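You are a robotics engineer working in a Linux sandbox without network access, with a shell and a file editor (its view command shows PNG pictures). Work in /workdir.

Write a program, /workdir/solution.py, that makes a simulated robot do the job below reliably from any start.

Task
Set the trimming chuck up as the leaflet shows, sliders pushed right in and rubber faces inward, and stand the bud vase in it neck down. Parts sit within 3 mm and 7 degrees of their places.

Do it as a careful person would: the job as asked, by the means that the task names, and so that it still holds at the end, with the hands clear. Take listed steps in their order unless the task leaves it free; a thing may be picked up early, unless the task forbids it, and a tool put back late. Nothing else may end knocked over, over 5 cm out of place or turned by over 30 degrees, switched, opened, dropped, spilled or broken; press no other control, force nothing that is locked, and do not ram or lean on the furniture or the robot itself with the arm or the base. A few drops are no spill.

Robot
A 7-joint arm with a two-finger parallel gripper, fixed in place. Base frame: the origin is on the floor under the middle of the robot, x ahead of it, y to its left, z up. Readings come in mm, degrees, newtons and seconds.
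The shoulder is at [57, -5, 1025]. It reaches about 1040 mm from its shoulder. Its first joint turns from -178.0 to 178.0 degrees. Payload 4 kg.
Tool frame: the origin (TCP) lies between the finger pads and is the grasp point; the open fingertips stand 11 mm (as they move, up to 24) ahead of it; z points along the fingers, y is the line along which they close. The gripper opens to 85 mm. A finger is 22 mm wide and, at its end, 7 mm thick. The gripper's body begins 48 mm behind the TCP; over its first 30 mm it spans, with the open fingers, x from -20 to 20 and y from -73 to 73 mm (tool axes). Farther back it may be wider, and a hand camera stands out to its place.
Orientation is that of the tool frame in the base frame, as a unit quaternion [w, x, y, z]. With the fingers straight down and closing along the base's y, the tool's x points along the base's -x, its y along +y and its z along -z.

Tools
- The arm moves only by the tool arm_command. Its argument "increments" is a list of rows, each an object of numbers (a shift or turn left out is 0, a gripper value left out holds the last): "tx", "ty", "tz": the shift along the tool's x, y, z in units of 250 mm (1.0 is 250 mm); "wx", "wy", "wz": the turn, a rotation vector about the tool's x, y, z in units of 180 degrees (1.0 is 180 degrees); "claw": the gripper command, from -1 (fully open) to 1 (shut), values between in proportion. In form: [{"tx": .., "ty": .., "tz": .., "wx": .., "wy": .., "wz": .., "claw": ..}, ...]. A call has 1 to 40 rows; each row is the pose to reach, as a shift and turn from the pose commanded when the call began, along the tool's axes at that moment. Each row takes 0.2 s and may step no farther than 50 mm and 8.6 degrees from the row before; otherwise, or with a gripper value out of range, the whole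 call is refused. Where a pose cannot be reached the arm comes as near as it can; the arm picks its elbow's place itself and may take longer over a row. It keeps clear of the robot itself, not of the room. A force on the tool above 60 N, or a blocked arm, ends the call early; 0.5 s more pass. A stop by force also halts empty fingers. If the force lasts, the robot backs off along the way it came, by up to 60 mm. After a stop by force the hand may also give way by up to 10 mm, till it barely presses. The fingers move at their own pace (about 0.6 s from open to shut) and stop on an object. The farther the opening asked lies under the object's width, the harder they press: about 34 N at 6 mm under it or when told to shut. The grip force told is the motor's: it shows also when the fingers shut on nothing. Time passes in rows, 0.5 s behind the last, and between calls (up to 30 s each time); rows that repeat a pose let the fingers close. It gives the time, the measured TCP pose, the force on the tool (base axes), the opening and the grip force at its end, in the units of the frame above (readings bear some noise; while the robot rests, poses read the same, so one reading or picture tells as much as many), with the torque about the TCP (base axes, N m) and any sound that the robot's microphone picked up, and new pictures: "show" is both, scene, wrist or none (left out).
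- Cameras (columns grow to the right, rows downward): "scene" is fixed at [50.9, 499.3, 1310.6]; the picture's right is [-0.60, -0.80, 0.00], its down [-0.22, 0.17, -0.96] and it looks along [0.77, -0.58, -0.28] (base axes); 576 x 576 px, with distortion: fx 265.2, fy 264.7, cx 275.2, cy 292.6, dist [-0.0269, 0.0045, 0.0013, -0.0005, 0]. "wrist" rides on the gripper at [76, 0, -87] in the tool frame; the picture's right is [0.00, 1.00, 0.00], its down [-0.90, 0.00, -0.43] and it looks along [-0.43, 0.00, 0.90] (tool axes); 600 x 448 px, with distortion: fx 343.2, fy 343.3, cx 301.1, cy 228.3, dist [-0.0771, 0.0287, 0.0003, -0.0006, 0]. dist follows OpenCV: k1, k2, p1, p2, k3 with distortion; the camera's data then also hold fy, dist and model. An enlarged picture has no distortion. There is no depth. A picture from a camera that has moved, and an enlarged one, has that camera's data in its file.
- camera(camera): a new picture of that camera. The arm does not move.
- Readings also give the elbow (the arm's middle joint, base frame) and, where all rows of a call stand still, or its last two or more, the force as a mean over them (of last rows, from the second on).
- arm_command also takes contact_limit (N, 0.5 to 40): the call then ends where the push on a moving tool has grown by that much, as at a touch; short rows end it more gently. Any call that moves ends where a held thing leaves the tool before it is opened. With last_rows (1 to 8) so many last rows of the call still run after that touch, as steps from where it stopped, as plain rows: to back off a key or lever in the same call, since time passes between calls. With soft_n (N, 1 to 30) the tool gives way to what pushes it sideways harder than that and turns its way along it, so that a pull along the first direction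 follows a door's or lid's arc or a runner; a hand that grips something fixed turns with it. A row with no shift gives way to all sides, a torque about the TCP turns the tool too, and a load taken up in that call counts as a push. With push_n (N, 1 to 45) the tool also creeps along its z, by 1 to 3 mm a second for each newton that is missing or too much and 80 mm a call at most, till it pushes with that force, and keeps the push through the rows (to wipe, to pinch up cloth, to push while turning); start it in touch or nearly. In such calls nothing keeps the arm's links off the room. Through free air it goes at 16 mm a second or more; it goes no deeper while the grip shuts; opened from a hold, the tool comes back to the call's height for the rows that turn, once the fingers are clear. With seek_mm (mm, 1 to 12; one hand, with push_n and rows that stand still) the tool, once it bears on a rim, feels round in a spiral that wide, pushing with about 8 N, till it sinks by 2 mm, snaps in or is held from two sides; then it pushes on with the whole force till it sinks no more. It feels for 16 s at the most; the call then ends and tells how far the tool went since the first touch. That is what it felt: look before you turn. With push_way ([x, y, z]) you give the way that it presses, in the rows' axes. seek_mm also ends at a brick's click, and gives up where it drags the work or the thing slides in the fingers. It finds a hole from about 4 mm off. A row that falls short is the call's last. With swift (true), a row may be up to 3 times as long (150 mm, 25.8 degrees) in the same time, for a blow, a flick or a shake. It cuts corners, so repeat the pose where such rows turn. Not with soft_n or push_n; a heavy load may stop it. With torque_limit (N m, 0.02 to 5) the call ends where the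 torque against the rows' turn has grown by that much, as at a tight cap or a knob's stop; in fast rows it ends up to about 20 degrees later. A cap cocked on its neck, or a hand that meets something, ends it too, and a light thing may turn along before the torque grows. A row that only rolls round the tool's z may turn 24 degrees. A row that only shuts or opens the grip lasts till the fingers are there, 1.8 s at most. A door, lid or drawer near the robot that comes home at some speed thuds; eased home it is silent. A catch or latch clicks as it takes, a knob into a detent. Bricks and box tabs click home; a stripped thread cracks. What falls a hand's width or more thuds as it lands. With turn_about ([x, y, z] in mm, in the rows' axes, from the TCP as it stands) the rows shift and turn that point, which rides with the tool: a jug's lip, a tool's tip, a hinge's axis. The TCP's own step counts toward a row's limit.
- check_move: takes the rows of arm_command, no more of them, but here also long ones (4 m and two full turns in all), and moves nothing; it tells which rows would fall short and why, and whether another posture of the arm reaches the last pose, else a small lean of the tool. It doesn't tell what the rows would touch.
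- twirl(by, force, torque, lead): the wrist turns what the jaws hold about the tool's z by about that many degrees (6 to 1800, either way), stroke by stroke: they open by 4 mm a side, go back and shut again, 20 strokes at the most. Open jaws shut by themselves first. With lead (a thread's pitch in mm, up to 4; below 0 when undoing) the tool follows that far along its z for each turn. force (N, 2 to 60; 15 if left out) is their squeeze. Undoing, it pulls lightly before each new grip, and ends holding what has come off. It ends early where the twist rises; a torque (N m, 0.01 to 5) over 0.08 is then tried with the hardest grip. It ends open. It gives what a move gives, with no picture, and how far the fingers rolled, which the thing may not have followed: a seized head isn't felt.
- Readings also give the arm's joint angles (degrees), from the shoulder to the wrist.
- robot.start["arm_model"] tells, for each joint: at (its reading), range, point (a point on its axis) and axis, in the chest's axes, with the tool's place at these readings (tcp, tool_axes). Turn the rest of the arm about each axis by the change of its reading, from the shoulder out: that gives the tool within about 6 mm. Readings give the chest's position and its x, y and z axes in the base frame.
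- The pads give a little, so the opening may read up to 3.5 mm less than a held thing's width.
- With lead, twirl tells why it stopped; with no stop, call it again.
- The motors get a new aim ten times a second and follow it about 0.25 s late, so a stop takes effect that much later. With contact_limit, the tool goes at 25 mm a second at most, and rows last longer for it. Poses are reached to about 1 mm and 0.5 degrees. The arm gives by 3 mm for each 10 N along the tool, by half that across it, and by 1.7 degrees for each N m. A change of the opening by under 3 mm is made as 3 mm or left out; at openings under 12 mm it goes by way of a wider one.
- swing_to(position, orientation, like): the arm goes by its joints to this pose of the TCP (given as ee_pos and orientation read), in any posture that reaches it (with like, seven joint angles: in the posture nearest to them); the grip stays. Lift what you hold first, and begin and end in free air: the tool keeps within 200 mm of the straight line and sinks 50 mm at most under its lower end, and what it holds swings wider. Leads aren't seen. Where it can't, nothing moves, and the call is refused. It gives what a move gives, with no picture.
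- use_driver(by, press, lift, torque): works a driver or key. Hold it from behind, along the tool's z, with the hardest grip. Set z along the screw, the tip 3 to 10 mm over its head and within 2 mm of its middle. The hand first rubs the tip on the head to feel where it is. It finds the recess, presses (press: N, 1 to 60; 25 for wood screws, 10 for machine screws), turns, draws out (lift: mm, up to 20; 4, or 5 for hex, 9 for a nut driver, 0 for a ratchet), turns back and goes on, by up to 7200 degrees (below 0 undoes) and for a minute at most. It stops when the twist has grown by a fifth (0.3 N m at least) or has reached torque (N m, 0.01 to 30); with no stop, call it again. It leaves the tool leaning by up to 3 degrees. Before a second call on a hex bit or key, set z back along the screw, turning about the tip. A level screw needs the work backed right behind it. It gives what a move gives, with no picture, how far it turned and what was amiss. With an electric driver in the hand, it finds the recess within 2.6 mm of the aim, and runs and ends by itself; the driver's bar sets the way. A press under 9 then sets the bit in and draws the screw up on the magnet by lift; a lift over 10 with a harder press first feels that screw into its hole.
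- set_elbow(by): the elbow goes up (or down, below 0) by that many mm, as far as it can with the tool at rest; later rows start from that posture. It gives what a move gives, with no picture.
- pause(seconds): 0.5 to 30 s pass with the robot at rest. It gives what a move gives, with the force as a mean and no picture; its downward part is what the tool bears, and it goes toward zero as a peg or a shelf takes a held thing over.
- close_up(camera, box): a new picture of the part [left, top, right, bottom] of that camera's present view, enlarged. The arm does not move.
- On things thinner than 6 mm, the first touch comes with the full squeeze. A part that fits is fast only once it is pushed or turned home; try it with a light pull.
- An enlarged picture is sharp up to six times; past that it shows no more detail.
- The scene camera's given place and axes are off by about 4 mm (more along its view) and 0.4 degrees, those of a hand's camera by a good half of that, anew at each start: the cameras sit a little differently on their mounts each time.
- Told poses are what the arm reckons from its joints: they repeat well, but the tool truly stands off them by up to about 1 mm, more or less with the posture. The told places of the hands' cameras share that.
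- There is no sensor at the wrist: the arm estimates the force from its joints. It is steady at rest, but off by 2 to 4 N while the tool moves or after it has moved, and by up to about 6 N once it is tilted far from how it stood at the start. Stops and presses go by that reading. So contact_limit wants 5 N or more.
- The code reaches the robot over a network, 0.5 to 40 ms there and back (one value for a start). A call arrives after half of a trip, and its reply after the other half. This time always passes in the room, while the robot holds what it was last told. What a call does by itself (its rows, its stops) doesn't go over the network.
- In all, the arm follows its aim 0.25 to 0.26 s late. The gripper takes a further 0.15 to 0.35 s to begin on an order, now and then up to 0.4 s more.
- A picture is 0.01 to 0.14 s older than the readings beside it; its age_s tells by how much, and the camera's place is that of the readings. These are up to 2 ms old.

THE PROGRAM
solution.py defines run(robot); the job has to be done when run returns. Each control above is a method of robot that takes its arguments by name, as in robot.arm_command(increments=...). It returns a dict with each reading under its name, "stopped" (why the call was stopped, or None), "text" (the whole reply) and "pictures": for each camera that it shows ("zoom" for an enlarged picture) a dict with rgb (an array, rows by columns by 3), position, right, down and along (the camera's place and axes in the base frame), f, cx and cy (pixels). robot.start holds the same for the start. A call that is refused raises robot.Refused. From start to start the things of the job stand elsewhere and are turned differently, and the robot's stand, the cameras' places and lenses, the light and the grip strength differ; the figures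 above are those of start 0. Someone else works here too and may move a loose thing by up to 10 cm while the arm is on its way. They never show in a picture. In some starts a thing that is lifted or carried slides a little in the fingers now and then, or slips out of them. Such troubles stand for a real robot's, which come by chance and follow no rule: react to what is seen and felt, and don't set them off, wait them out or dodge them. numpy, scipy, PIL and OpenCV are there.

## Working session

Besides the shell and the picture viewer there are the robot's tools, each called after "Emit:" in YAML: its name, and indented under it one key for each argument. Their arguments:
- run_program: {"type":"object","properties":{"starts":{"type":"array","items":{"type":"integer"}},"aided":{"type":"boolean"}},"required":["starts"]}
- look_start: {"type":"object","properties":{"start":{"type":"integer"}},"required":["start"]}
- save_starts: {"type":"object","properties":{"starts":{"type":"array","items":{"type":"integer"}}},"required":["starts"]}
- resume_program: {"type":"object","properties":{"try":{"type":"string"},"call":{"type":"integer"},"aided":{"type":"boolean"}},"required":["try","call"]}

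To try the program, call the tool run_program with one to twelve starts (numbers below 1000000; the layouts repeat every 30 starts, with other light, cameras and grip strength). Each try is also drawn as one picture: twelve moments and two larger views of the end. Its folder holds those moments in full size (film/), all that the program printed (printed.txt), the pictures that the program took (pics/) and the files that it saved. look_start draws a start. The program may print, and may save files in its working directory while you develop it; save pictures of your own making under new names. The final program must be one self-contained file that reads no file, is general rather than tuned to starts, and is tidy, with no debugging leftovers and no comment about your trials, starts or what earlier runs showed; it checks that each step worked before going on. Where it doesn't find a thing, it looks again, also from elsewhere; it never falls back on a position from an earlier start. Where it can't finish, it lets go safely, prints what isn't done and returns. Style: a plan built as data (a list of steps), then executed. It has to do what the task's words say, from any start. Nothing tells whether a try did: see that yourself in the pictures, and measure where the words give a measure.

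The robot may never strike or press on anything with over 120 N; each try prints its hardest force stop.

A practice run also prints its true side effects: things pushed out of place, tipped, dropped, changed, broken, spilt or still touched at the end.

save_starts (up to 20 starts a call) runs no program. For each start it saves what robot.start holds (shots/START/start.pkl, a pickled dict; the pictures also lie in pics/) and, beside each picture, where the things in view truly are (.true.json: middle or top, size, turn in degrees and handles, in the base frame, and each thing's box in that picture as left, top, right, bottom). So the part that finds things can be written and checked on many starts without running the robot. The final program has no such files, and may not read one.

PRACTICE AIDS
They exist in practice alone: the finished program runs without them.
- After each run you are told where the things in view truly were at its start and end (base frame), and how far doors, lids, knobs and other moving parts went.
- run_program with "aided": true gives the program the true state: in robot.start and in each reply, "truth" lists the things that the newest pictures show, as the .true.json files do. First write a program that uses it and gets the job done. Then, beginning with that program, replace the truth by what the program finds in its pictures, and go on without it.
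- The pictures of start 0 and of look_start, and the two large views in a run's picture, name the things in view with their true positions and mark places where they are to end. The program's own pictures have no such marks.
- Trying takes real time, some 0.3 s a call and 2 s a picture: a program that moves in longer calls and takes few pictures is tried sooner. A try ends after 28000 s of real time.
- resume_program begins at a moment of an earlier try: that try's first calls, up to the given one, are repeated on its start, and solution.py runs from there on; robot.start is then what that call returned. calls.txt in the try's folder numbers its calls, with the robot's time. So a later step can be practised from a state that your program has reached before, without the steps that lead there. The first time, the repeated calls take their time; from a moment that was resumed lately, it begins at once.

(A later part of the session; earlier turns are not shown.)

```bash
cd /workdir; cat dev/src/3_vision.py dev/src/4_finders.py
```

```text
# --------------------------------------------------------------------------------------- vision

TABLE_COLOUR = np.array([135, 175, 135], np.float32)


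def picture_pose(picture):
    axes = np.column_stack([picture['right'], picture['down'], picture['along']])
    return frame(Rotation.from_matrix(axes).as_matrix(), picture['position'])


def hidden(eye, points, solids):
    """Which points lie behind one of the convex solids, as seen from eye."""
    result = np.zeros(len(points), bool)
    for planes in solids:
        start, rate = planes[:, :3] @ eye + planes[:, 3] + 0.25, (points - eye) @ planes[:, :3].T
        crossing = -start / np.where(rate == 0, 1e-12, rate)
        enters, leaves = np.where(rate < 0, crossing, 0).max(1), np.where(rate >= 0, crossing, 1).min(1)
        result |= np.maximum(enters, 0) < np.minimum(leaves, 1)
    return result


def fill(image, pixels, value):
    """Paints the convex hull of some points."""
    cv2.fillConvexPoly(image, cv2.convexHull(np.clip(pixels * 16, -1e5, 1e5).round().astype(np.int32)), value, shift=4)


def disc(radius):
    return cv2.getStructuringElement(cv2.MORPH_ELLIPSE, (2 * round(radius) + 1,) * 2)


class Camera:
    """What is known of the wrist camera: its told mount, the error of that, and its colour cast."""

    def __init__(self, mount):
        self.mount, self.offset, self.gain = mount, np.eye(4), np.ones(3, np.float32)

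    def balance(self, views):
        """Takes the green table top as the measure of colour and brightness."""
        pixels = np.vstack([view.rgb[::4, ::4].reshape(-1, 3) for view in views])
        hue, saturation, value = cv2.cvtColor(pixels[None], cv2.COLOR_RGB2HSV)[0].T
        green = pixels[(hue > 70) & (hue < 170) & (saturation > 0.1) & (value > 60)]
        if len(green) < 500:
            raise Trouble('the table is not in sight')
        self.gain = TABLE_COLOUR / np.median(green, axis=0)


class View:
    """One wrist picture, freed of distortion, with the hand's pose and opening at that time."""

    def __init__(self, picture, tool, gap, camera):
        self.focal = np.array([picture['f'], picture.get('fy', picture['f'])], float)
        self.centre = np.array([picture['cx'], picture['cy']], float)
        rgb = np.ascontiguousarray(picture['rgb'])
        if 'dist' in picture:
            lens = np.vstack([np.c_[np.diag(self.focal), self.centre], (0, 0, 1)])
            rgb = cv2.undistort(rgb, lens, np.array(picture['dist'], float))
        self.rgb = cv2.GaussianBlur(rgb.astype(np.float32), (0, 0), 0.7)
        self.size = np.array(rgb.shape[1::-1])
        self.told, self.tool, self.gap, self.camera = picture_pose(picture), tool, gap, camera

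    @property
    def pose(self):
        return self.told @ self.camera.offset

    def project(self, points):
        """The pixels of points, and how many mm a pixel spans there."""
        pose = self.pose
        seen = (points - pose[:3, 3]) @ pose[:3, :3]
        depth = np.maximum(seen[:, 2], 1.0)
        return seen[:, :2] / depth[:, None] * self.focal + self.centre, depth / self.focal[0]

    def shows(self, points):
        """Which of the points lie within the picture."""
        pixels, _ = self.project(points)
        return ((pixels > 4) & (pixels < self.size - 5)).all(1)

    def onto(self, plane):
        """The homography from a plane, given by two axes and its origin, to the picture."""
        return np.vstack([np.c_[np.diag(self.focal), self.centre], (0, 0, 1)]) @ (inv(self.pose) @ plane)[:3]

    def compare(self, earlier, height):
        """Steel has no colour of its own: marks what differs from an earlier view from here, if there is one."""
        other = next((view for view in earlier if np.less(apart(view.pose, self.pose), (25, 3)).all()), None)
        if other is not None:
            plane = shift(z=height)[:, (0, 1, 3)]
            before = cv2.warpPerspective(other.rgb, self.onto(plane) @ inv(other.onto(plane)), tuple(self.size),
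                                         borderMode=cv2.BORDER_REPLICATE)
            before *= np.median(((self.rgb + 1) / (before + 1))[self.open], axis=0)
            beyond = np.maximum(cv2.erode(before, disc(1)) - self.rgb, self.rgb - cv2.dilate(before, disc(1)))
            changed = ((beyond - 0.08 * before) * self.camera.gain).max(2) > 5
            self.masks['steel'] = changed & ~(self.masks['blue'] | self.masks['orange'] | self.masks['wood'])

    @cached_property
    def masks(self):
        rgb = cv2.GaussianBlur(self.rgb, (0, 0), 0.7) * self.camera.gain
        hue, saturation, value = cv2.split(cv2.cvtColor(rgb, cv2.COLOR_RGB2HSV))
        red, green, blue = cv2.split(rgb)
        table = (green - np.maximum(red, blue) > 0.115 * green) & (saturation < 0.6) & (value > 40)
        return {'green': table,
                'blue': (hue > 195) & (hue < 245) & (saturation > np.where(value > 150, 0.24, 0.45)) & (value > 35),
                'orange': (hue > 8) & (hue < 39) & (saturation > 0.42) & (value > 60),
                'wood': (hue > 39) & (hue < 68) & (saturation > 0.25) & (saturation < 0.66) & (value > 70),
                'pale': (hue > 52) & (hue < 115) & (saturation > 0.06) & (saturation < 0.36) & (value > 60) & ~table,
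                'dark': value < 62}

    @cached_property
    def hand(self):
        return [half_spaces(corners) for corners in finger_boxes(self.gap) + palm_boxes(self.gap)[:1]]

    @cached_property
    def open(self):
        """The pixels that the hand leaves free."""
        free = np.ones(self.rgb.shape[:2], np.uint8)
        for corners in finger_boxes(self.gap) + palm_boxes(self.gap)[:1]:
            fill(free, self.project(apply(self.tool, corners))[0], 0)
        return cv2.erode(free, disc(3)) > 0

    def cover(self, things):
        """The pixels that these things take up."""
        image = np.zeros(self.rgb.shape[:2], np.uint8)
        for thing in things:
            for corners, _ in thing.shape.pieces:
                fill(image, self.project(apply(thing.pose, corners))[0], 1)
        return image

    def visible(self, shape, pose, others):
        """The edge points of a shape that this picture can show, and the edges' directions there."""
        eye = self.pose[:3, 3]
        points, tangents = shape.outline(apply(inv(pose), eye))
        keep = np.flatnonzero(self.shows(apply(pose, points)))
        for place, solids in [(pose, shape.solids), (self.tool, self.hand)] + [(o.pose, o.shape.solids) for o in others]:
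            into = inv(place)
            keep = keep[~hidden(apply(into, eye), apply(into @ pose, points[keep]), solids)]
        return points[keep], tangents[keep]

    def straight_edges(self):
        """The longest straight edges in the picture, each as the two rays through its ends."""
        found = cv2.createLineSegmentDetector().detect(self.rgb.mean(2).clip(0, 255).astype(np.uint8))[0]
        ends = np.zeros((0, 2, 2)) if found is None else found.reshape(-1, 2, 2)
        ends = ends[np.argsort(-norm(ends[:, 1] - ends[:, 0], axis=1))[:30]]
        return np.dstack([(ends - self.centre) / self.focal, np.ones((len(ends), 2))]) @ self.pose[:3, :3].T

    def edges_near(self, points, tangents, reach):
        """For each point the best edge within reach mm: its pixel, its normal and its strength."""
        pixels, scale = self.project(points)
        along = self.project(points + 0.5 * tangents)[0] - pixels
        along /= np.maximum(norm(along, axis=1, keepdims=True), 1e-9)
        normal = along[:, ::-1] * (1, -1)
        span = int(np.clip(round(reach / np.median(scale)), 2, 30))
        steps = np.arange(-span - 1, span + 1.01, 0.5)
        profile = 0
        for side in range(-2, 3):
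            line = ((pixels + side * along)[:, None] + normal[:, None] * steps[:, None]).astype(np.float32)
            profile = profile + cv2.remap(self.rgb, line, None, cv2.INTER_CUBIC, borderMode=cv2.BORDER_REPLICATE) / 5
        slope, steps = norm(profile[:, 2:] - profile[:, :-2], axis=2), steps[1:-1]
        peak = (slope[:, 1:-1] >= slope[:, :-2]) & (slope[:, 1:-1] > slope[:, 2:])
        merit = peak * np.minimum(slope[:, 1:-1], 30) * np.exp(-0.5 * (steps[1:-1] / span) ** 2)
        best = merit.argmax(1) + 1
        before, top, after = (slope[np.arange(len(best)), best + k] for k in (-1, 0, 1))
        offset = steps[best] + np.clip(0.25 * (before - after) / np.minimum(before - 2 * top + after, -1e-6), -0.5, 0.5)
        return pixels + normal * offset[:, None], normal, top * (merit.max(1) > 0)


def support(views, shape, pose, others=()):
    """The share of a shape's visible outline along which the pictures do show an edge."""
    hits, count = 0, 0
    for view in views:
        points, tangents = view.visible(shape, pose, others)
        if len(points):
            points = apply(pose, points)
            found, _, strength = view.edges_near(points, tangents @ pose[:3, :3].T, 0.8)
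            pixels, scale = view.project(points)
            hits += (np.clip((strength - 2) / 5, 0, 1) * (norm(found - pixels, axis=1) < np.maximum(1, 0.6 / scale))).sum()
            count += len(points)
    return hits / max(count, 15)


def align(views, shape, placed, spread, reaches, others=()):
    """Finds the numbers x for which the shape at placed(x, view's index) best meets the edges seen.

    spread tells how far from zero each number is likely to be; reaches are the search widths, in mm.
    """
    spread = np.asarray(spread, float)
    x = np.zeros(len(spread))
    for reach in reaches:
        matches = []
        for k, view in enumerate(views):
            pose = placed(x, k)
            points, tangents = view.visible(shape, pose, others)
            if len(points):
                found, normal, strength = view.edges_near(apply(pose, points), tangents @ pose[:3, :3].T, reach)
                scale, sure = view.project(apply(pose, points))[1], strength > 4
                weight = scale / np.maximum(0.5, scale)
                matches.append((k, points[sure], found[sure], (normal * weight[:, None])[sure], weight[sure], scale[sure]))
        if not matches:
            break

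        def misses(x):
            return np.concatenate([((views[k].project(apply(placed(x, k), points))[0] - found) * normal).sum(1)
                                   for k, points, found, normal, _, _ in matches])

        tolerance = np.concatenate([weight * np.maximum(0.5, reach / 4 / scale) for *_, weight, scale in matches])
        for _ in range(2):
            miss = misses(x)
            slopes = np.column_stack([(misses(x + nudge) - miss) / 1e-3 for nudge in 1e-3 * np.eye(len(x))])
            step = np.zeros(len(x))
            for _ in range(4):
                trust = 1 / (1 + ((miss + slopes @ step) / tolerance) ** 2)
                step = -np.linalg.solve(slopes.T @ (slopes * trust[:, None]) + np.diag(spread ** -2.0),
                                        slopes.T @ (trust * miss) + x / spread ** 2)
            x = x + step
    return x


ON_TOP = (20, 20, 0.01, 0.01, 0.01, 20)        # the spread of a thing that stands on a known level
ANYHOW = (20,) * 6


def refine(views, thing, reaches, others=(), spread=ON_TOP, pivot=None):
    """The thing as fitted to the edges seen; it may shift along and turn about the pivot's axes."""
    pivot = shift(*thing.middle) if pivot is None else pivot
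    rest = inv(pivot) @ thing.pose
    x = align(views, thing.shape, lambda x, _: pivot @ twist(x) @ rest, spread, reaches, others)
    return Thing(thing.shape, pivot @ twist(x) @ rest)


def overlap(views, thing, ignored=None):
    """How well the thing's silhouette agrees with the patches of its colours, from 0 to 1."""
    shared, joint = 0, 0
    pieces = [(apply(thing.pose, corners), colour) for corners, colour in thing.shape.pieces]
    for k, view in enumerate(views):
        eye = view.pose[:3, 3]
        drawn = [(*view.project(corners), colour) for corners, colour in
                 sorted(pieces, key=lambda piece: -norm(piece[0].mean(0) - eye))]
        pixels, band = np.vstack([pixels for pixels, _, _ in drawn]), max(2.0, 5 / drawn[0][1][0])
        low = np.clip(pixels.min(0) - band, 0, view.size).astype(int)
        high = np.clip(pixels.max(0) + band + 1, 0, view.size).astype(int)
        if (high - low).min() < 4:
            continue
        window = np.s_[low[1]:high[1], low[0]:high[0]]
        labels = np.zeros((high - low)[::-1], np.uint8)
        for pixels, _, colour in drawn:
            fill(labels, pixels - low, 1 if colour == thing.shape.colour else 2)
        free = view.open[window] if ignored is None else view.open[window] & ~ignored[k][window]
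        own = view.masks[thing.shape.colour][window]
        near = cv2.dilate(labels, np.ones((2 * int(band) + 1,) * 2, np.uint8)) > 0
        shared += np.count_nonzero(free & np.where(labels == 1, own, (labels == 2) & view.masks['dark'][window]))
        joint += np.count_nonzero(free & ((labels > 0) | (own & near)))
    return shared / max(joint, 200)


# -------------------------------------------------------------------------------------- finding

CELL, GRID_CORNER, GRID_SIZE = 2.5, np.array([50.0, -600.0]), (440, 580)      # a raster seen from above
CELL_PLACES = GRID_CORNER + CELL * np.stack(np.meshgrid(*map(np.arange, GRID_SIZE)), -1)
LEAFLET_SLOPE = 2.0


def cells(points):
    return (np.asarray(points)[..., :2] - GRID_CORNER) / CELL


def peak_place(merit):
    return CELL_PLACES[np.unravel_index(merit.argmax(), merit.shape)]


def from_above(views, masks, height, slope=(0, 0)):
    """For each cell of a plane: the share of the views in which it is masked, and their count."""
    total, seen = np.zeros(GRID_SIZE[::-1], np.float32), np.zeros(GRID_SIZE[::-1], np.float32)
    plane = np.array([(CELL, 0, GRID_CORNER[0]), (0, CELL, GRID_CORNER[1]), (*slope, height), (0, 0, 1)])
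    for view, mask in zip(views, masks):
        for layer, image in ((total, mask & view.open), (seen, view.open)):
            layer += cv2.warpPerspective(image.astype(np.float32), view.onto(plane), GRID_SIZE,
                                         flags=cv2.INTER_LINEAR | cv2.WARP_INVERSE_MAP)
    return total / np.maximum(seen, 0.5), seen


def colour_from_above(views, colour, height):
    return from_above(views, [view.masks[colour] for view in views], height)[0]


def ring_mean(image, inner, outer):
    span = np.arange(-int(outer / CELL), int(outer / CELL) + 1) * CELL
    radius = np.hypot(*np.meshgrid(span, span))
    kernel = ((radius >= inner) & (radius <= outer)).astype(np.float32)
    return cv2.filter2D(image, -1, kernel / kernel.sum(), borderType=cv2.BORDER_CONSTANT)


def find_plate(views, levels):
    """The plate, a disc with a dark hub, on a table at about one of the levels; None if it isn't seen."""
    best = (0, None)
    for level in levels:
        green, dark = (colour_from_above(views, colour, level + HUB_TOP) for colour in ('green', 'dark'))
        likeness = (np.minimum(ring_mean(green, 120, 136), 0.7) * 2 - 2 * ring_mean(green * (1 - dark), 45, 110)
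                    + ring_mean(dark, 0, 38) - ring_mean(dark, 48, 110))
        if likeness.max() > best[0]:
            best = likeness.max(), shift(*peak_place(likeness), level)
    if best[0] < 1:
        return None
    spread = (20, 20, 20 if len(levels) > 1 else 0.01, 0.01, 0.01, 20)
    fits = [refine(views, Thing(PLATE, best[1] @ turn(z=yaw)), (9, 5, 3), spread=spread) for yaw in range(0, 120, 15)]
    plate = refine(views, max(fits, key=lambda fit: support(views, PLATE, fit.pose)), (3, 2), spread=spread)
    return plate if support(views, PLATE, plate.pose) > 0.3 else None


def calibrate(views, plate):
    """Corrects the camera's mount from views of the plate from several sides; returns the plate."""
    def placed(x, k):
        eye = views[k].pose
        return (eye @ inv(twist(x[4:10])) @ shift(*x[10 + 3 * k:13 + 3 * k]) @ inv(eye)
                @ plate.pose @ shift(*x[:3]) @ turn(z=x[3]))

    x = align(views, PLATE, placed, [20] * 4 + [1.5] * 3 + [0.2] * 3 + [0.3] * 3 * len(views), (6, 4, 2, 1.5, 1))
    views[0].camera.offset = views[0].camera.offset @ twist(x[4:10])
    return Thing(PLATE, plate.pose @ shift(*x[:3]) @ turn(z=x[3]))


def table_top(views, plate):
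    """The cells in which bare table is seen, and those of the whole top with what stands on it."""
    share, seen = from_above(views, [view.masks['green'] for view in views], plate.pose[2, 3])
    bare = cv2.morphologyEx((share * seen > 0.6).astype(np.uint8), cv2.MORPH_OPEN, disc(4))
    top = bare.copy()
    fill(top, cells(apply(plate.pose, PLATE.corners)), 1)
    labels, _ = ndimage.label(top)
    top = (labels == labels[tuple(cells(plate.middle).astype(int)[::-1])]).astype(np.uint8)
    top = ndimage.binary_fill_holes(cv2.morphologyEx(top, cv2.MORPH_CLOSE, disc(40 / CELL)))
    return (bare > 0) & top, top


def climb(views, thing, ignored, rest=None):
    """Shifts and turns a thing till its silhouette agrees best; one that lies in a rest keeps to it."""
    best = overlap(views, thing, ignored), thing
    axes, pivot = (range(6), shift(*thing.shape.middle)) if rest is None else ((0, 1, 5), inv(rest))
    for size, axis, sign in product((4, 4, 2, 1), axes, (1, -1)):
        move = pivot @ twist(sign * size * np.diag((1, 1, 1, 2.5, 2.5, 2.5))[axis]) @ inv(pivot)
        for _ in range(4):
            moved = Thing(thing.shape, best[1].pose @ move)
            score = overlap(views, moved, ignored)
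            if score <= best[0]:
                break
            best = score, moved
    return best


def facing(views, point):
    """The views that have the point in free sight."""
    chosen = []
    for view in views:
        pixel = view.project(point[None])[0][0].round().astype(int)
        if (pixel > 5).all() and (pixel < view.size - 5).all() and view.open[pixel[1], pixel[0]]:
            chosen.append(view)
    return chosen


def screens(views, others):
    """For each view, the pixels taken up by things that may hide or mimic the one sought."""
    return [view.cover([other for other in others if other.shape not in (PLATE, BLOCK)]) > 0 for view in views]


def likeness(views, thing, others, ignored=None):
    """How well the pictures bear out that the thing is there, from 0 to 1; a rod is told by its edges alone."""
    edges = support(views, thing.shape, thing.pose, others)
    return edges if thing.shape is ROD else (edges + 2 * overlap(views, thing, ignored or screens(views, others))) / 3


def best_fit(views, guesses, others, ignored, spread):
    """Of scored guesses, the one that fits best once refined, with its new score."""
    best = 0, None
    for score, thing in guesses:
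        if score > max(score for score, _ in guesses) - 0.12:
            thing = refine(views, thing, (3, 1.5), others, spread)
            best = max(best, (likeness(views, thing, others, ignored), thing), key=lambda pair: pair[0])
    return best


def at_rest(views, shape, spot, rest, others):
    """The best pose of a shape that lies flat in this rest, at about the spot; with its score."""
    ignored = screens(views, others)
    things = [Thing(shape, shift(*spot) @ yaw @ rest) for yaw in yaws(1 if shape is VASE and rest is shape.rests[0] else 24)]
    scores = np.array([overlap(views, thing, ignored) for thing in things])
    peaks = np.flatnonzero((scores >= np.roll(scores, 1)) & (scores >= np.roll(scores, -1)) & (scores > 0.1))
    guesses = [climb(views, things[k], ignored, rest) for k in sorted(peaks, key=lambda k: -scores[k])[:4]]
    return best_fit(views, guesses, others, ignored, (20, 20, 5, 0.01, 0.01, 20) if shape is VASE else ON_TOP)


def anyhow(views, shape, spot, others):
    """The best pose of a shape that leans or lies in any way with its middle at about the spot; with its score."""
    ignored, into = screens(views, others), shift(*-shape.middle)
    things = [Thing(shape, frame(turned, spot) @ into) for turned in Rotation.random(250, random_state=0).as_matrix()]
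    things.sort(key=lambda thing: -overlap(views, thing, ignored))
    guesses = [climb(views, thing, ignored) for thing in things[:5]]
    centred = max(guesses, key=lambda pair: pair[0])[1].pose @ inv(into)
    turns = Rotation.create_group('O').as_matrix() if shape in (SLIDER, JAW) else [np.eye(3), turn(x=180)[:3, :3]]
    guesses = [climb(views, Thing(shape, centred @ frame(turned) @ into), ignored) for turned in turns]
    return best_fit(views, guesses, others, ignored, ANYHOW)


def spots(views, shape, heights, region, others, count):
    """The places over the region where the shape's colour gathers, the likeliest first."""
    masks = [view.masks[shape.colour] & ~screen for view, screen in zip(views, screens(views, others))]
    blur = max(0.3 * np.ptp(shape.corners, axis=0).min(), 6) / CELL
    shares = (from_above(views, masks, height)[0] for height in heights)
    merits = np.array([cv2.GaussianBlur(share, (0, 0), blur) - ring_mean(share, shape.radius + 5, shape.radius + 20)
                       for share in shares])
    merit = merits.max(0)
    peaks = np.argwhere((merit == ndimage.maximum_filter(merit, int(30 / CELL))) & (merit > 0.2) & region)
    return [np.r_[CELL_PLACES[row, column], heights[merits[:, row, column].argmax()]]
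            for row, column in sorted(peaks, key=lambda peak: -merit[tuple(peak)])[:count]]


def distinct(scored, count, least):
    """The best of some scored things, each place once."""
    found = []
    for score, thing in sorted(scored, key=lambda pair: -pair[0]):
        if score > least and all(norm(thing.middle - other.middle) > 0.8 * thing.shape.radius for other in found):
            found.append(thing)
    return found[:count]


def find_standing(views, shape, count, level, region, others):
    """Up to count things of a shape that stand upright on the table."""
    scored = [at_rest(facing(views, spot), shape, np.r_[spot[:2], level], shape.rests[0], others)
              for spot in spots(views, shape, [level + 0.7 * shape.corners[:, 2].max()], region, others, count + 3)]
    return distinct(scored, count, 0.68)


def guess_fallen(views, shape, count, plate, region, others):
    """For each of some likely spots, the best first: how a fallen thing may lie there, and how freely."""
    views, level, found = [view for view in views if shape.colour in view.masks], plate.pose[2, 3], []
    low, high = (spots(views, shape, level + np.arange(*band, 8), region, others, count) for band in ((6, 54), (54, 130)))
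    for spot in low + high:
        near = sorted(facing(views, spot), key=lambda view: view.project(spot[None])[1][0])[:6]
        out = norm(spot[:2] - plate.middle[:2])
        under = HUB_TOP if out < 40 else PLATE_TOP if out < PLATE_RADIUS else 0
        scored = [(*at_rest(near, shape, np.r_[spot[:2], level + under], rest, others), ON_TOP) for rest in shape.rests]
        scored.append((*anyhow(near, shape, spot, others), ANYHOW))
        trace('fallen', shape.name, spot, *[x for pair in scored for x in pair[:2] if x])
        best = max(score for score, _, _ in scored)
        found.append((best, [(thing, spread) for score, thing, spread in scored if score > max(0.3, best - 0.3)]))
    return [guesses for _, guesses in sorted(found, key=lambda pair: -pair[0]) if guesses]


def face_up(thing):
    """A lying rod rolled so that a side faces up: its sides mirror the table, so pictures hardly tell."""
    lying = thing.shape is ROD and abs(thing.pose[2, 2]) < 0.95
    return Thing(ROD, thing.pose @ turn(z=heading(thing.pose[2, :2]))) if lying else thing


def rods_along_edges(views, spot, others):
    """Rods laid along the lines in space that straight edges of two views have in common, the likeliest first."""
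    rods, sights = [], [(view.pose[:3, 3], view.straight_edges()) for view in views]
    for (eye, edges), (other_eye, other_edges) in permutations(sights, 2):
        for rays, normal in product(edges, np.cross(other_edges[:, 0], other_edges[:, 1])):
            ends = eye + rays * ((other_eye - eye) @ normal / (rays @ normal + 1e-12))[:, None]
            if 55 < norm(ends[1] - ends[0]) < 80 and norm(ends.mean(0) - spot) < 45:
                slant = np.degrees(np.arccos((ends[1, 2] - ends[0, 2]) / norm(ends[1] - ends[0])))
                line = shift(*ends.mean(0)) @ turn(z=heading(ends[1] - ends[0])) @ turn(y=slant)
                rods += [Thing(ROD, line @ shift(x, y, -35)) for x, y in rectangle(5, 5)]
    rods = [rod for rod in rods if not clashes(rod, others)]
    return sorted(rods, key=lambda rod: -support(views, ROD, rod.pose, others))


def clashes(thing, others):
    """Whether the core of a thing lies inside one of the others."""
    core = apply(thing.pose, thing.shape.middle + 0.6 * (thing.shape.points - thing.shape.middle))
    return any(((apply(inv(other.pose), core) @ planes[:, :3].T + planes[:, 3]).max(1) < -0.5).any()
               for other in others for planes in other.shape.solids)


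def belief(views, thing, others):
    """The likeness, less where the thing is out of sight, clashes with others, or lies on a pattern full of edges."""
    seen = np.mean([view.shows(apply(thing.pose, thing.shape.corners)) for view in views])
    pattern = max(0.0, support(views, thing.shape, thing.pose @ shift(2.5, 2.5, 2.5), others) - 0.5)
    return ((2 * likeness(views, thing, others) + likeness(views, thing, [])) / 3 * seen ** 0.5
            - pattern - 0.3 * clashes(thing, others))


def closest_fit(views, guesses, others):
    """The pose that fits close views best, sought round some guesses; to lie flat is likelier than to lean."""
    scored, dice = [], np.random.default_rng(0)

    def settle(guess, spread, reaches):
        fit = face_up(refine(views, face_up(guess), reaches, others, spread))
        scored.append((belief(views, fit, others) - 0.05 * (spread is ANYHOW), fit, spread))
        scored.sort(key=lambda entry: -entry[0])

    for guess, spread in guesses:
        settle(guess, spread, (5, 3, 1.5, 1))
    if scored[0][1].shape is ROD:
        for rod in rods_along_edges(views, scored[0][1].middle, others)[:10]:
            settle(rod, ANYHOW, (3, 1.5, 1))
    for k in range(60):
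        if scored[0][0] > 0.85 or scored[0][1].shape is ROD:
            break
        _, thing, spread = scored[dice.integers(min(len(scored), 4))]
        spread = ANYHOW if k % 3 == 2 else spread
        jolt = twist(dice.normal(size=6) * spread * (0.45, 0.45, 0.45, 0.8, 0.8, 0.8))
        settle(Thing(thing.shape, shift(*thing.middle) @ jolt @ shift(*-thing.middle) @ thing.pose), spread, (8, 5, 3, 1.5, 1))
    return scored[0][:2]


def leaflet_heights(views, level, top, known):
    """How high the leaflets rise: they stand at the edge of the free table and lean away from it."""
    heights = np.zeros(top.shape, np.float32)
    papers = [view.masks['pale'] & (cv2.dilate(view.cover(known), disc(3)) == 0) for view in views]
    pale = ((from_above(views, papers, level)[0] > 0.5) & ~top).astype(np.uint8)
    pale = cv2.morphologyEx(cv2.morphologyEx(pale, cv2.MORPH_OPEN, disc(2)), cv2.MORPH_CLOSE, disc(8))
    columns, rows = np.meshgrid(*map(np.arange, GRID_SIZE))
    beside = cv2.dilate(top.astype(np.uint8), disc(6))
    for outline in cv2.findContours(pale, cv2.RETR_EXTERNAL, cv2.CHAIN_APPROX_SIMPLE)[0]:
        hull = cv2.convexHull(outline)
        if cv2.contourArea(hull) * CELL ** 2 < 5000:
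            continue
        corners = cv2.approxPolyDP(hull, 2.0, True)[:, 0].astype(float)
        feet = []
        for a, b in zip(corners, np.roll(corners, -1, 0)):
            inward = (b - a)[::-1] * (1, -1) / norm(b - a)
            inward *= np.sign(inward @ (corners.mean(0) - a))
            away = (a + b) / 2 - cells(SHOULDER)
            touch = beside[tuple(np.linspace(a, b, 20).astype(int).T[::-1])].mean()
            feet.append((norm(b - a) * touch * max(0.0, inward @ away / norm(away)) ** 2, a, inward))
        merit, a, inward = max(feet, key=lambda foot: foot[0])
        if merit > 10:
            area = np.zeros(top.shape, np.uint8)
            fill(area, corners, 1)
            behind, along = (((columns - a[0]) * x + (rows - a[1]) * y) * CELL for x, y in (inward, inward[::-1] * (1, -1)))
            sheet = from_above(views, papers, level + LEAFLET_SLOPE * behind[0, 0], LEAFLET_SLOPE * CELL * inward)[0] > 0.5
            span = along[(cv2.morphologyEx(area * sheet, cv2.MORPH_OPEN, disc(1)) > 0) & (behind < 60)]
            if len(span):
                inside = (along > span.min() - 4) & (along < span.max() + 4) & (behind > -4) & (behind < 200)
                heights = np.maximum(heights, inside * np.clip(12 + LEAFLET_SLOPE * behind, 0, 280))
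    return heights.astype(np.float32)


def other_heights(views, close, level, top, known):
    """How high the things that are not part of the job may be: as far as no view sees past them."""
    clear = [view.masks['green'] | (cv2.dilate(view.cover(known), disc(3)) > 0) for view in views]
    clear += [view.masks['green'] for view in close]
    standing = np.zeros(top.shape, np.uint8)
    fill(standing, np.argwhere(top)[:, ::-1].astype(float), 1)
    heights = np.zeros(top.shape, np.float32)
    for height in range(5, 170, 10):
        share, seen = from_above([*views, *close], clear, level + height)
        standing &= (share * seen < 0.6) & (seen > 0.5)
        standing = cv2.morphologyEx(standing, cv2.MORPH_OPEN, disc(1 if height > 5 else 2))
        heights[standing > 0] = height + 10
    return heights
```

```bash
cd /workdir; cat dev/src/5_reach.py dev/src/6_planner.py dev/src/7_arm.py
```

```text
# ---------------------------------------------------------------------------------------- reach

SHOULDER = np.array([60.0, 0.0, 1025.0])
UPPER_ARM, FOREARM, HAND_LENGTH, STRETCH = 420.8, 314.3, 309.5, 718.0
DOWN = turn(x=180)


def wrist_of(pose):
    """The wrist's place, seen from the shoulder."""
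    return pose[:3, 3] - HAND_LENGTH * pose[:3, 2] - SHOULDER


def lean_and_yaw(pose):
    """Splits a hand pose into a lean off the vertical and a yaw that is within the last joint's range."""
    fingers = pose[:3, 2]
    axis = np.array([fingers[1], -fingers[0], 0.0])
    lean = axis / max(norm(axis), 1e-9) * np.degrees(np.arctan2(norm(axis), -fingers[2]))
    bearing = heading(wrist_of(pose))
    return lean, bearing + wrap(heading((spin(-lean) @ pose)[:3, 0]) - bearing)


def strain(pose):
    """How awkward a hand pose is for the arm with its elbow up; infinite where it cannot be taken."""
    wrist, fingers = wrist_of(pose), pose[:3, 2]
    span, level = norm(wrist), norm(wrist[:2])
    if span > STRETCH or level < 230 or fingers[2] > 0.05:
        return np.inf
    outward = np.r_[wrist[:2] / level, 0]
    slope = np.arctan2(wrist[2], level) - np.arccos((span ** 2 + FOREARM ** 2 - UPPER_ARM ** 2) / (2 * span * FOREARM))
    forearm = np.cos(slope) * outward + (0, 0, np.sin(slope))
    under = np.sin(slope) * outward - (0, 0, np.cos(slope))
    bend = np.degrees(np.arccos(np.clip(forearm @ fingers, -1, 1)))
    roll = abs(lean_and_yaw(pose)[1] - heading(wrist))
    if not 14 < bend < 110 or fingers @ under < 0.05 or roll > 176:
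        return np.inf
    return max(0, span - 700) / 25 + max(0, 28 - bend) / 12 + max(0, roll - 90) / 70


def within_reach(pose):
    """The pose, drawn level towards the shoulder as far as the arm's length demands."""
    wrist = wrist_of(pose)
    level = np.sqrt(max((STRETCH + 3) ** 2 - wrist[2] ** 2, 1.0))
    return shift(*wrist[:2] * min(0.0, level / norm(wrist[:2]) - 1)) @ pose


def between(a, b, step=40.0, angle_step=7.5):
    """The rows that lead from pose a straight to pose b."""
    (lean_a, yaw_a), (lean_b, yaw_b) = lean_and_yaw(a), lean_and_yaw(b)
    way, lean, yaw = b[:3, 3] - a[:3, 3], lean_b - lean_a, yaw_b - yaw_a
    count = int(np.ceil(max(1, norm(way) / step, (norm(lean) + abs(yaw)) / angle_step)))
    return [shift(*a[:3, 3] + u * way) @ spin(lean_a + u * lean) @ turn(z=yaw_a + u * yaw) @ DOWN
            for u in np.arange(1, count + 1) / count]


def looking_at(point, distance, yaw, lean):
    """A hand pose whose camera sees the point ahead of the fingers; yaw and lean count from the arm's plane."""
    camera, sight = np.array([76.0, 0, -87]), np.array([-0.24, 0, 0.97])
    rotation = turn(z=heading(point - SHOULDER)) @ turn(y=-lean) @ turn(z=yaw) @ DOWN
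    return shift(*point - apply(rotation, camera + distance * sight)) @ rotation


# ------------------------------------------------------------------------------------- planning

PICK_HOVER, PLACE_HOVER, VASE_HOVER = 55.0, 34.0, 100.0
OPENING = 15.0                                  # how much wider than a part the fingers open
DRAG = 65.0                                     # how far a hemmed-in part is drawn
FINGER_ROOM = 2.4                               # how far the fingers keep above what lies under them


def skin(boxes, spacing):
    """Points all over the faces of some boxes."""
    points = []
    for corners in boxes:
        low, high = corners.min(0), corners.max(0)
        grid = np.array(list(product(*(np.linspace(a, b, int((b - a) / spacing) + 2) for a, b in zip(low, high)))))
        points.append(grid[(np.isclose(grid, low) | np.isclose(grid, high)).any(1)])
    return np.vstack(points)


@lru_cache(maxsize=None)
def hand_skin(*gaps):
    """Points on the fingers, at each of these openings, and on the rest of the hand."""
    return skin([b for gap in gaps for b in finger_boxes(gap)], 9), skin(palm_boxes(max(gaps)), 18)


@dataclass(eq=False)
class Grasp:
    pose: np.ndarray        # of the TCP, in the part's frame
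    width: int
    cost: float


def pinches(shape, pose, width):
    """Whether the pads cover enough of a part, with the TCP at this pose in the part's frame."""
    pad = apply(pose, np.mgrid[-10.5:11, 0:1, -37.5:0].reshape(3, -1).T + (0, 0, fingertip(width)))
    return ((pad > shape.corners.min(0)) & (pad < shape.corners.max(0))).all(1).sum() > 50


@lru_cache(maxsize=None)
def grasps_of(shape):
    grasps = []
    for rank, (direction, width, point, bites) in enumerate(shape.holds):
        boxes = finger_boxes(width + 1) + palm_boxes(width)
        for side, pitch, (shallow, bite) in product((0, 180), range(-180, 180, 15), enumerate(bites)):
            pose = shift(*point) @ turn(z=direction + side) @ DOWN @ turn(y=pitch) @ shift(z=bite - fingertip(width))
            part = apply(inv(pose), np.vstack([shape.points, shape.corners]))
            if pinches(shape, pose, width) and not any(((part > b.min(0)) & (part < b.max(0))).all(1).any() for b in boxes):
                grasps.append(Grasp(pose, width, 1.2 * rank + 0.35 * shallow))
    return grasps


def fingertips_at(point):
    """Poses of the shut fingers, turned and leaning in many ways, with their lowest edge or their middle at a point."""
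    leans = [(0, 0)] + [(side * pitch, side * 11) for pitch in (0, 15, 30, 45) for side in (1, -1)]
    return [shift(*point) @ yaw @ DOWN @ turn(y=pitch) @ shift(edge, 0, -fingertip(0))
            for yaw, (pitch, edge) in product(yaws(24), leans)]


def shoves():
    """Poses of the shut fingers a little behind a slider, in the slider's frame."""
    poses = []
    for yaw, pitch in product(yaws(4), range(-60, 61, 15)):
        pose = yaw @ DOWN @ turn(y=pitch) @ shift(z=-fingertip(0))
        poses.append(shift(36 + 8 * abs(pose[0, 1]), 0, 19 - apply(pose, hand_skin(0)[0])[:, 2].min()) @ pose)
    return poses


class Space:
    """The heights of all that stands on the table, widened by a small, a middling and a large margin.

    failed holds hand poses that led to trouble; like ones cost more, so that a new try differs.
    """

    def __init__(self, ground, things, failed):
        heights, self.failed = ground.copy(), failed
        for thing in things:
            for corners, _ in thing.shape.pieces:
                corners, area = apply(thing.pose, corners), np.zeros(ground.shape, np.uint8)
                fill(area, cells(corners), 1)
                heights[area > 0] = np.maximum(heights[area > 0], corners[:, 2].max())
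        self.tight, self.fair, self.roomy = (cv2.dilate(heights, disc(cells_wide)) for cells_wide in (1, 3, 6))

    @staticmethod
    def headroom(heights, points):
        column, row = np.clip(cells(points).round().astype(int), 0, np.subtract(GRID_SIZE, 1)).T
        return (points[:, 2] - heights[row, column]).min()

    def site_cost(self, hand, width, hover, room=FINGER_ROOM):
        """How hard it is to come straight down to this hand pose, and to work the fingers there."""
        if hand[2, 2] > 0.05 or abs(hand[2, 1]) > 0.5:
            return np.inf
        cost = max(strain(hand), strain(shift(z=hover) @ hand))
        if cost == np.inf:
            return cost
        fingers, palm = (apply(hand, points) for points in hand_skin(width, width + OPENING))
        if self.headroom(self.tight, fingers) < room or self.headroom(self.fair, palm) < 2 * room:
            return np.inf
        lean = np.degrees(np.arccos(min(1.0, -hand[2, 2])))
        cost += sum(norm(hand[:3, 3] - pose[:3, 3]) < 20 and norm(hand[:3, :3] - pose[:3, :3]) < 0.25 for pose in self.failed)
        return (cost + lean / 40 + max(0.0, lean - 50) / 8 + 1.0 * (self.headroom(self.roomy, palm) < 15)
                + 0.8 * (self.headroom(self.fair, fingers) < room) + 0.3 * (self.headroom(self.roomy, fingers) < room))

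    def sites(self, thing, grasps, hover):
        """For each grasp its cost at this thing, and the best of the thing's like poses to use."""
        poses = [thing.pose @ like for like in thing.shape.likes]
        costs = np.array([[self.site_cost(pose @ g.pose, g.width, hover) for g in grasps] for pose in poses])
        return costs.min(0), [poses[k] for k in costs.argmin(0)]

    def route(self, start, goal, gap, load):
        """Rows from start to goal that rise as far as needed; load holds points of a carried part."""
        points = np.vstack([*hand_skin(round(gap)), load])
        for level in np.arange(min(start[2, 3], goal[2, 3]), 1200, 12):
            over_start, over_goal = (shift(z=max(0.0, level - pose[2, 3])) @ pose for pose in (start, goal))
            across = [within_reach(pose) for pose in [over_start] + between(over_start, over_goal, 12, 3)]
            if all(self.headroom(self.roomy, apply(pose, points)) > 14 for pose in across):
                rows = []
                for a, b in ((start, over_start), (over_start, over_goal), (over_goal, goal)):
                    if max(apart(a, b)) > 0.5:
                        rows += [within_reach(pose) for pose in between(a, b, 36) + [b]]
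                return rows or [goal]
        raise Trouble('there is no clear way for the hand')

    def drag(self, part, top):
        """The best way to draw a part into the open by its top: its cost, the hand's pose and the shift."""
        points = apply(part.pose, np.vstack([part.shape.corners, part.shape.points]))
        crowding = cv2.GaussianBlur(np.clip(self.tight - points[:, 2].min(), 0, 100) + 100 * ~top, (0, 0), 30 / CELL)
        hands = [(self.site_cost(hand, 0, PICK_HOVER, 0), hand) for hand in fingertips_at(part.summit)]
        hands = sorted((pair for pair in hands if pair[0] < np.inf), key=lambda pair: pair[0])
        options = [(np.inf, None, None)]
        for yaw in yaws(18):
            way, stages = DRAG * yaw[:3, 0], (0.3, 0.55, 0.8, 1)
            end = tuple(cells(part.middle + way).round().astype(int)[::-1])
            if top[end] and all(self.headroom(self.tight, points + u * way) > -3 for u in stages):
                free = (pair for pair in hands if all(self.site_cost(shift(*u * way) @ pair[1], 0, 0, 0) < np.inf for u in stages))
                cost, hand = next(free, (np.inf, None))
                options.append((cost + crowding[end] / 2, hand, way))
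        return min(options, key=lambda option: option[0])

    def parking(self, shape, bare, level, near):
        """The middle of a free patch of the table, where a part may be set down."""
        room = cv2.distanceTransform((bare & (self.tight < level + 1)).astype(np.uint8), cv2.DIST_L2, 5) * CELL
        awkward = np.maximum(0, abs(norm(CELL_PLACES - SHOULDER[:2], axis=2) - 510) - 90)
        return shift(*peak_place(np.minimum(room, shape.radius + 55) - 0.5 * awkward - 1000 * (room < shape.radius + 6)
                                 - 0.02 * norm(CELL_PLACES - near[:2], axis=2)), level)


def rough_grasps(thing):
    """Grasps round a thing's middle that need not be square to its faces."""
    grasps, level_axis = [], thing.pose[:3, abs(thing.pose[2, :3]).argmin()]
    for yaw, pitch, bite, aside in product(yaws(24), range(-45, 46, 15), (8, 2, -1, -4), (0, -9, 9)):
        pose = inv(thing.pose) @ shift(*thing.middle) @ turn(z=heading(level_axis)) @ yaw @ DOWN @ turn(y=pitch)
        width = round(np.ptp(thing.shape.corners @ pose[:3, 1]))
        skew = np.degrees(np.arccos(min(1.0, abs(pose[:3, 1]).max())))
        pose = pose @ shift(aside, 0, bite - fingertip(width))
        if width + OPENING <= 85 and pinches(thing.shape, pose, width):
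            grasps.append(Grasp(pose, width, skew / 20 + (8 - bite) / 10 + abs(aside) / 9))
    return grasps


@dataclass(eq=False)
class Move:
    thing: Thing            # what to take, in that one of its like poses that the grasp refers to
    grasp: Grasp
    direct: bool            # whether it can go straight to its goal, or is first set down for a better grip
    park: Thing = None      # how to set it down, if that matters


# ------------------------------------------------------------------------------------------ arm

class Arm:
    """The robot's controls in terms of poses. aim is the commanded pose, pose the measured one."""

    def __init__(self, robot):
        self.robot = robot
        self.note(robot.start)
        self.aim = self.pose
        self.camera = Camera(inv(self.pose) @ picture_pose(robot.start['pictures']['wrist']))

    def note(self, reply):
        w, x, y, z = reply['orientation']
        self.pose = frame(Rotation.from_quat([x, y, z, w]).as_matrix(), reply['ee_pos'])
        self.gap, self.joints = reply['finger_gap'], reply['joint angles']
        return reply

    def send(self, poses, **options):
        steps = [inv(self.aim) @ pose for pose in poses]
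        rows = [dict(zip(('tx', 'ty', 'tz', 'wx', 'wy', 'wz'), np.r_[s[:3, 3] / 250, rotvec(s) / 180].tolist()))
                for s in steps]
        reply = self.note(self.robot.arm_command(increments=rows, **options))
        stop = reply['stopped'] or ('a pose is out of reach' if 'out of reach' in reply['text'] else None)
        if stop and 'as much as was asked' not in stop:
            self.aim = self.pose
            raise Trouble(stop)
        return stop

    def follow(self, poses):
        """Runs through the poses in free air."""
        poses = [row for a, b in zip([self.aim] + poses, poses) for row in between(a, b, 45, 8)]
        for first in range(0, len(poses), 40):
            part = poses[first:first + 40]
            self.send(part)
            slip, twisted = self.pose[:3, 3] - part[-1][:3, 3], rotvec(inv(part[-1]) @ self.pose)
            self.aim = shift(*slip * (1 if norm(slip) > 2 else 0.25)) @ part[-1] @ spin(twisted * (1 if norm(twisted) > 1.5 else 0.1))

    def go(self, pose):
        self.follow(between(self.aim, pose) + [pose])

    def feel(self, way, force):
        """Shifts the hand till it meets that much force; tells whether it did."""
        start, way = self.aim, np.asarray(way, float)
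        count = int(norm(way) / 40) + 1
        touched = self.send([shift(*way * (k + 1) / count) @ start for k in range(count)], contact_limit=force)
        share = np.clip((self.pose[:3, 3] - start[:3, 3]) @ way / (way @ way), 0, 1) if touched else 1
        self.aim = shift(*way * share) @ start
        return bool(touched)

    def wipe(self, way, force):
        """Shifts the hand slowly while it presses down with that force."""
        count = int(norm(way) / 4) + 1
        self.send([shift(*way * (k + 1) / count) @ self.aim for k in range(count)],
                  push_n=force, push_way=(-self.aim[2, :3]).tolist())
        self.aim = self.pose

    def swing(self, pose, posture):
        x, y, z, w = Rotation.from_matrix(pose[:3, :3]).as_quat().tolist()
        self.note(self.robot.swing_to(position=pose[:3, 3].tolist(), orientation=[w, x, y, z], like=posture))
        self.aim = pose

    def keep_elbow_up(self, in_the_open):
        """The elbow drifts sideways as the hand turns; with the upper arm upright only a swing mends that."""
        _, lift, swivel, *rest = self.joints
        if abs(swivel) > 25 and abs(lift) < 15 and in_the_open:
            self.swing(self.aim, [float(heading(wrist_of(self.aim))), lift, 0, *rest])
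        elif abs(swivel) > 25:
            self.note(self.robot.set_elbow(by=200))

    def grip(self, gap):
        self.note(self.robot.arm_command(increments=[{'claw': float(np.clip(1 - gap / 42.5, -1, 1))}]))

    def picture(self):
        return View(self.robot.camera(camera='wrist')['pictures']['wrist'], self.pose, self.gap, self.camera)

    def close_up(self, points):
        """An enlarged picture of the part of the view that holds these points."""
        lens = self.robot.start['pictures']['wrist']
        size = np.array(lens['rgb'].shape[1::-1], float)
        seen = apply(inv(self.pose @ self.camera.mount @ self.camera.offset), points)
        pixels = seen[:, :2] / np.maximum(seen[:, 2:], 1.0) * lens['f'] + (lens['cx'], lens['cy'])
        low, high = np.clip([pixels.min(0), pixels.max(0)], 0, size)
        half = size / 2 * np.clip(((high - low + 12) / size).max(), 1 / 6, 0.98)
        middle = np.clip((low + high) / 2, half, size - half)
        reply = self.robot.close_up(camera='wrist', box=np.r_[middle - half, middle + half].round().astype(int).tolist())
        return View(reply['pictures']['zoom'], self.pose, self.gap, self.camera)
```

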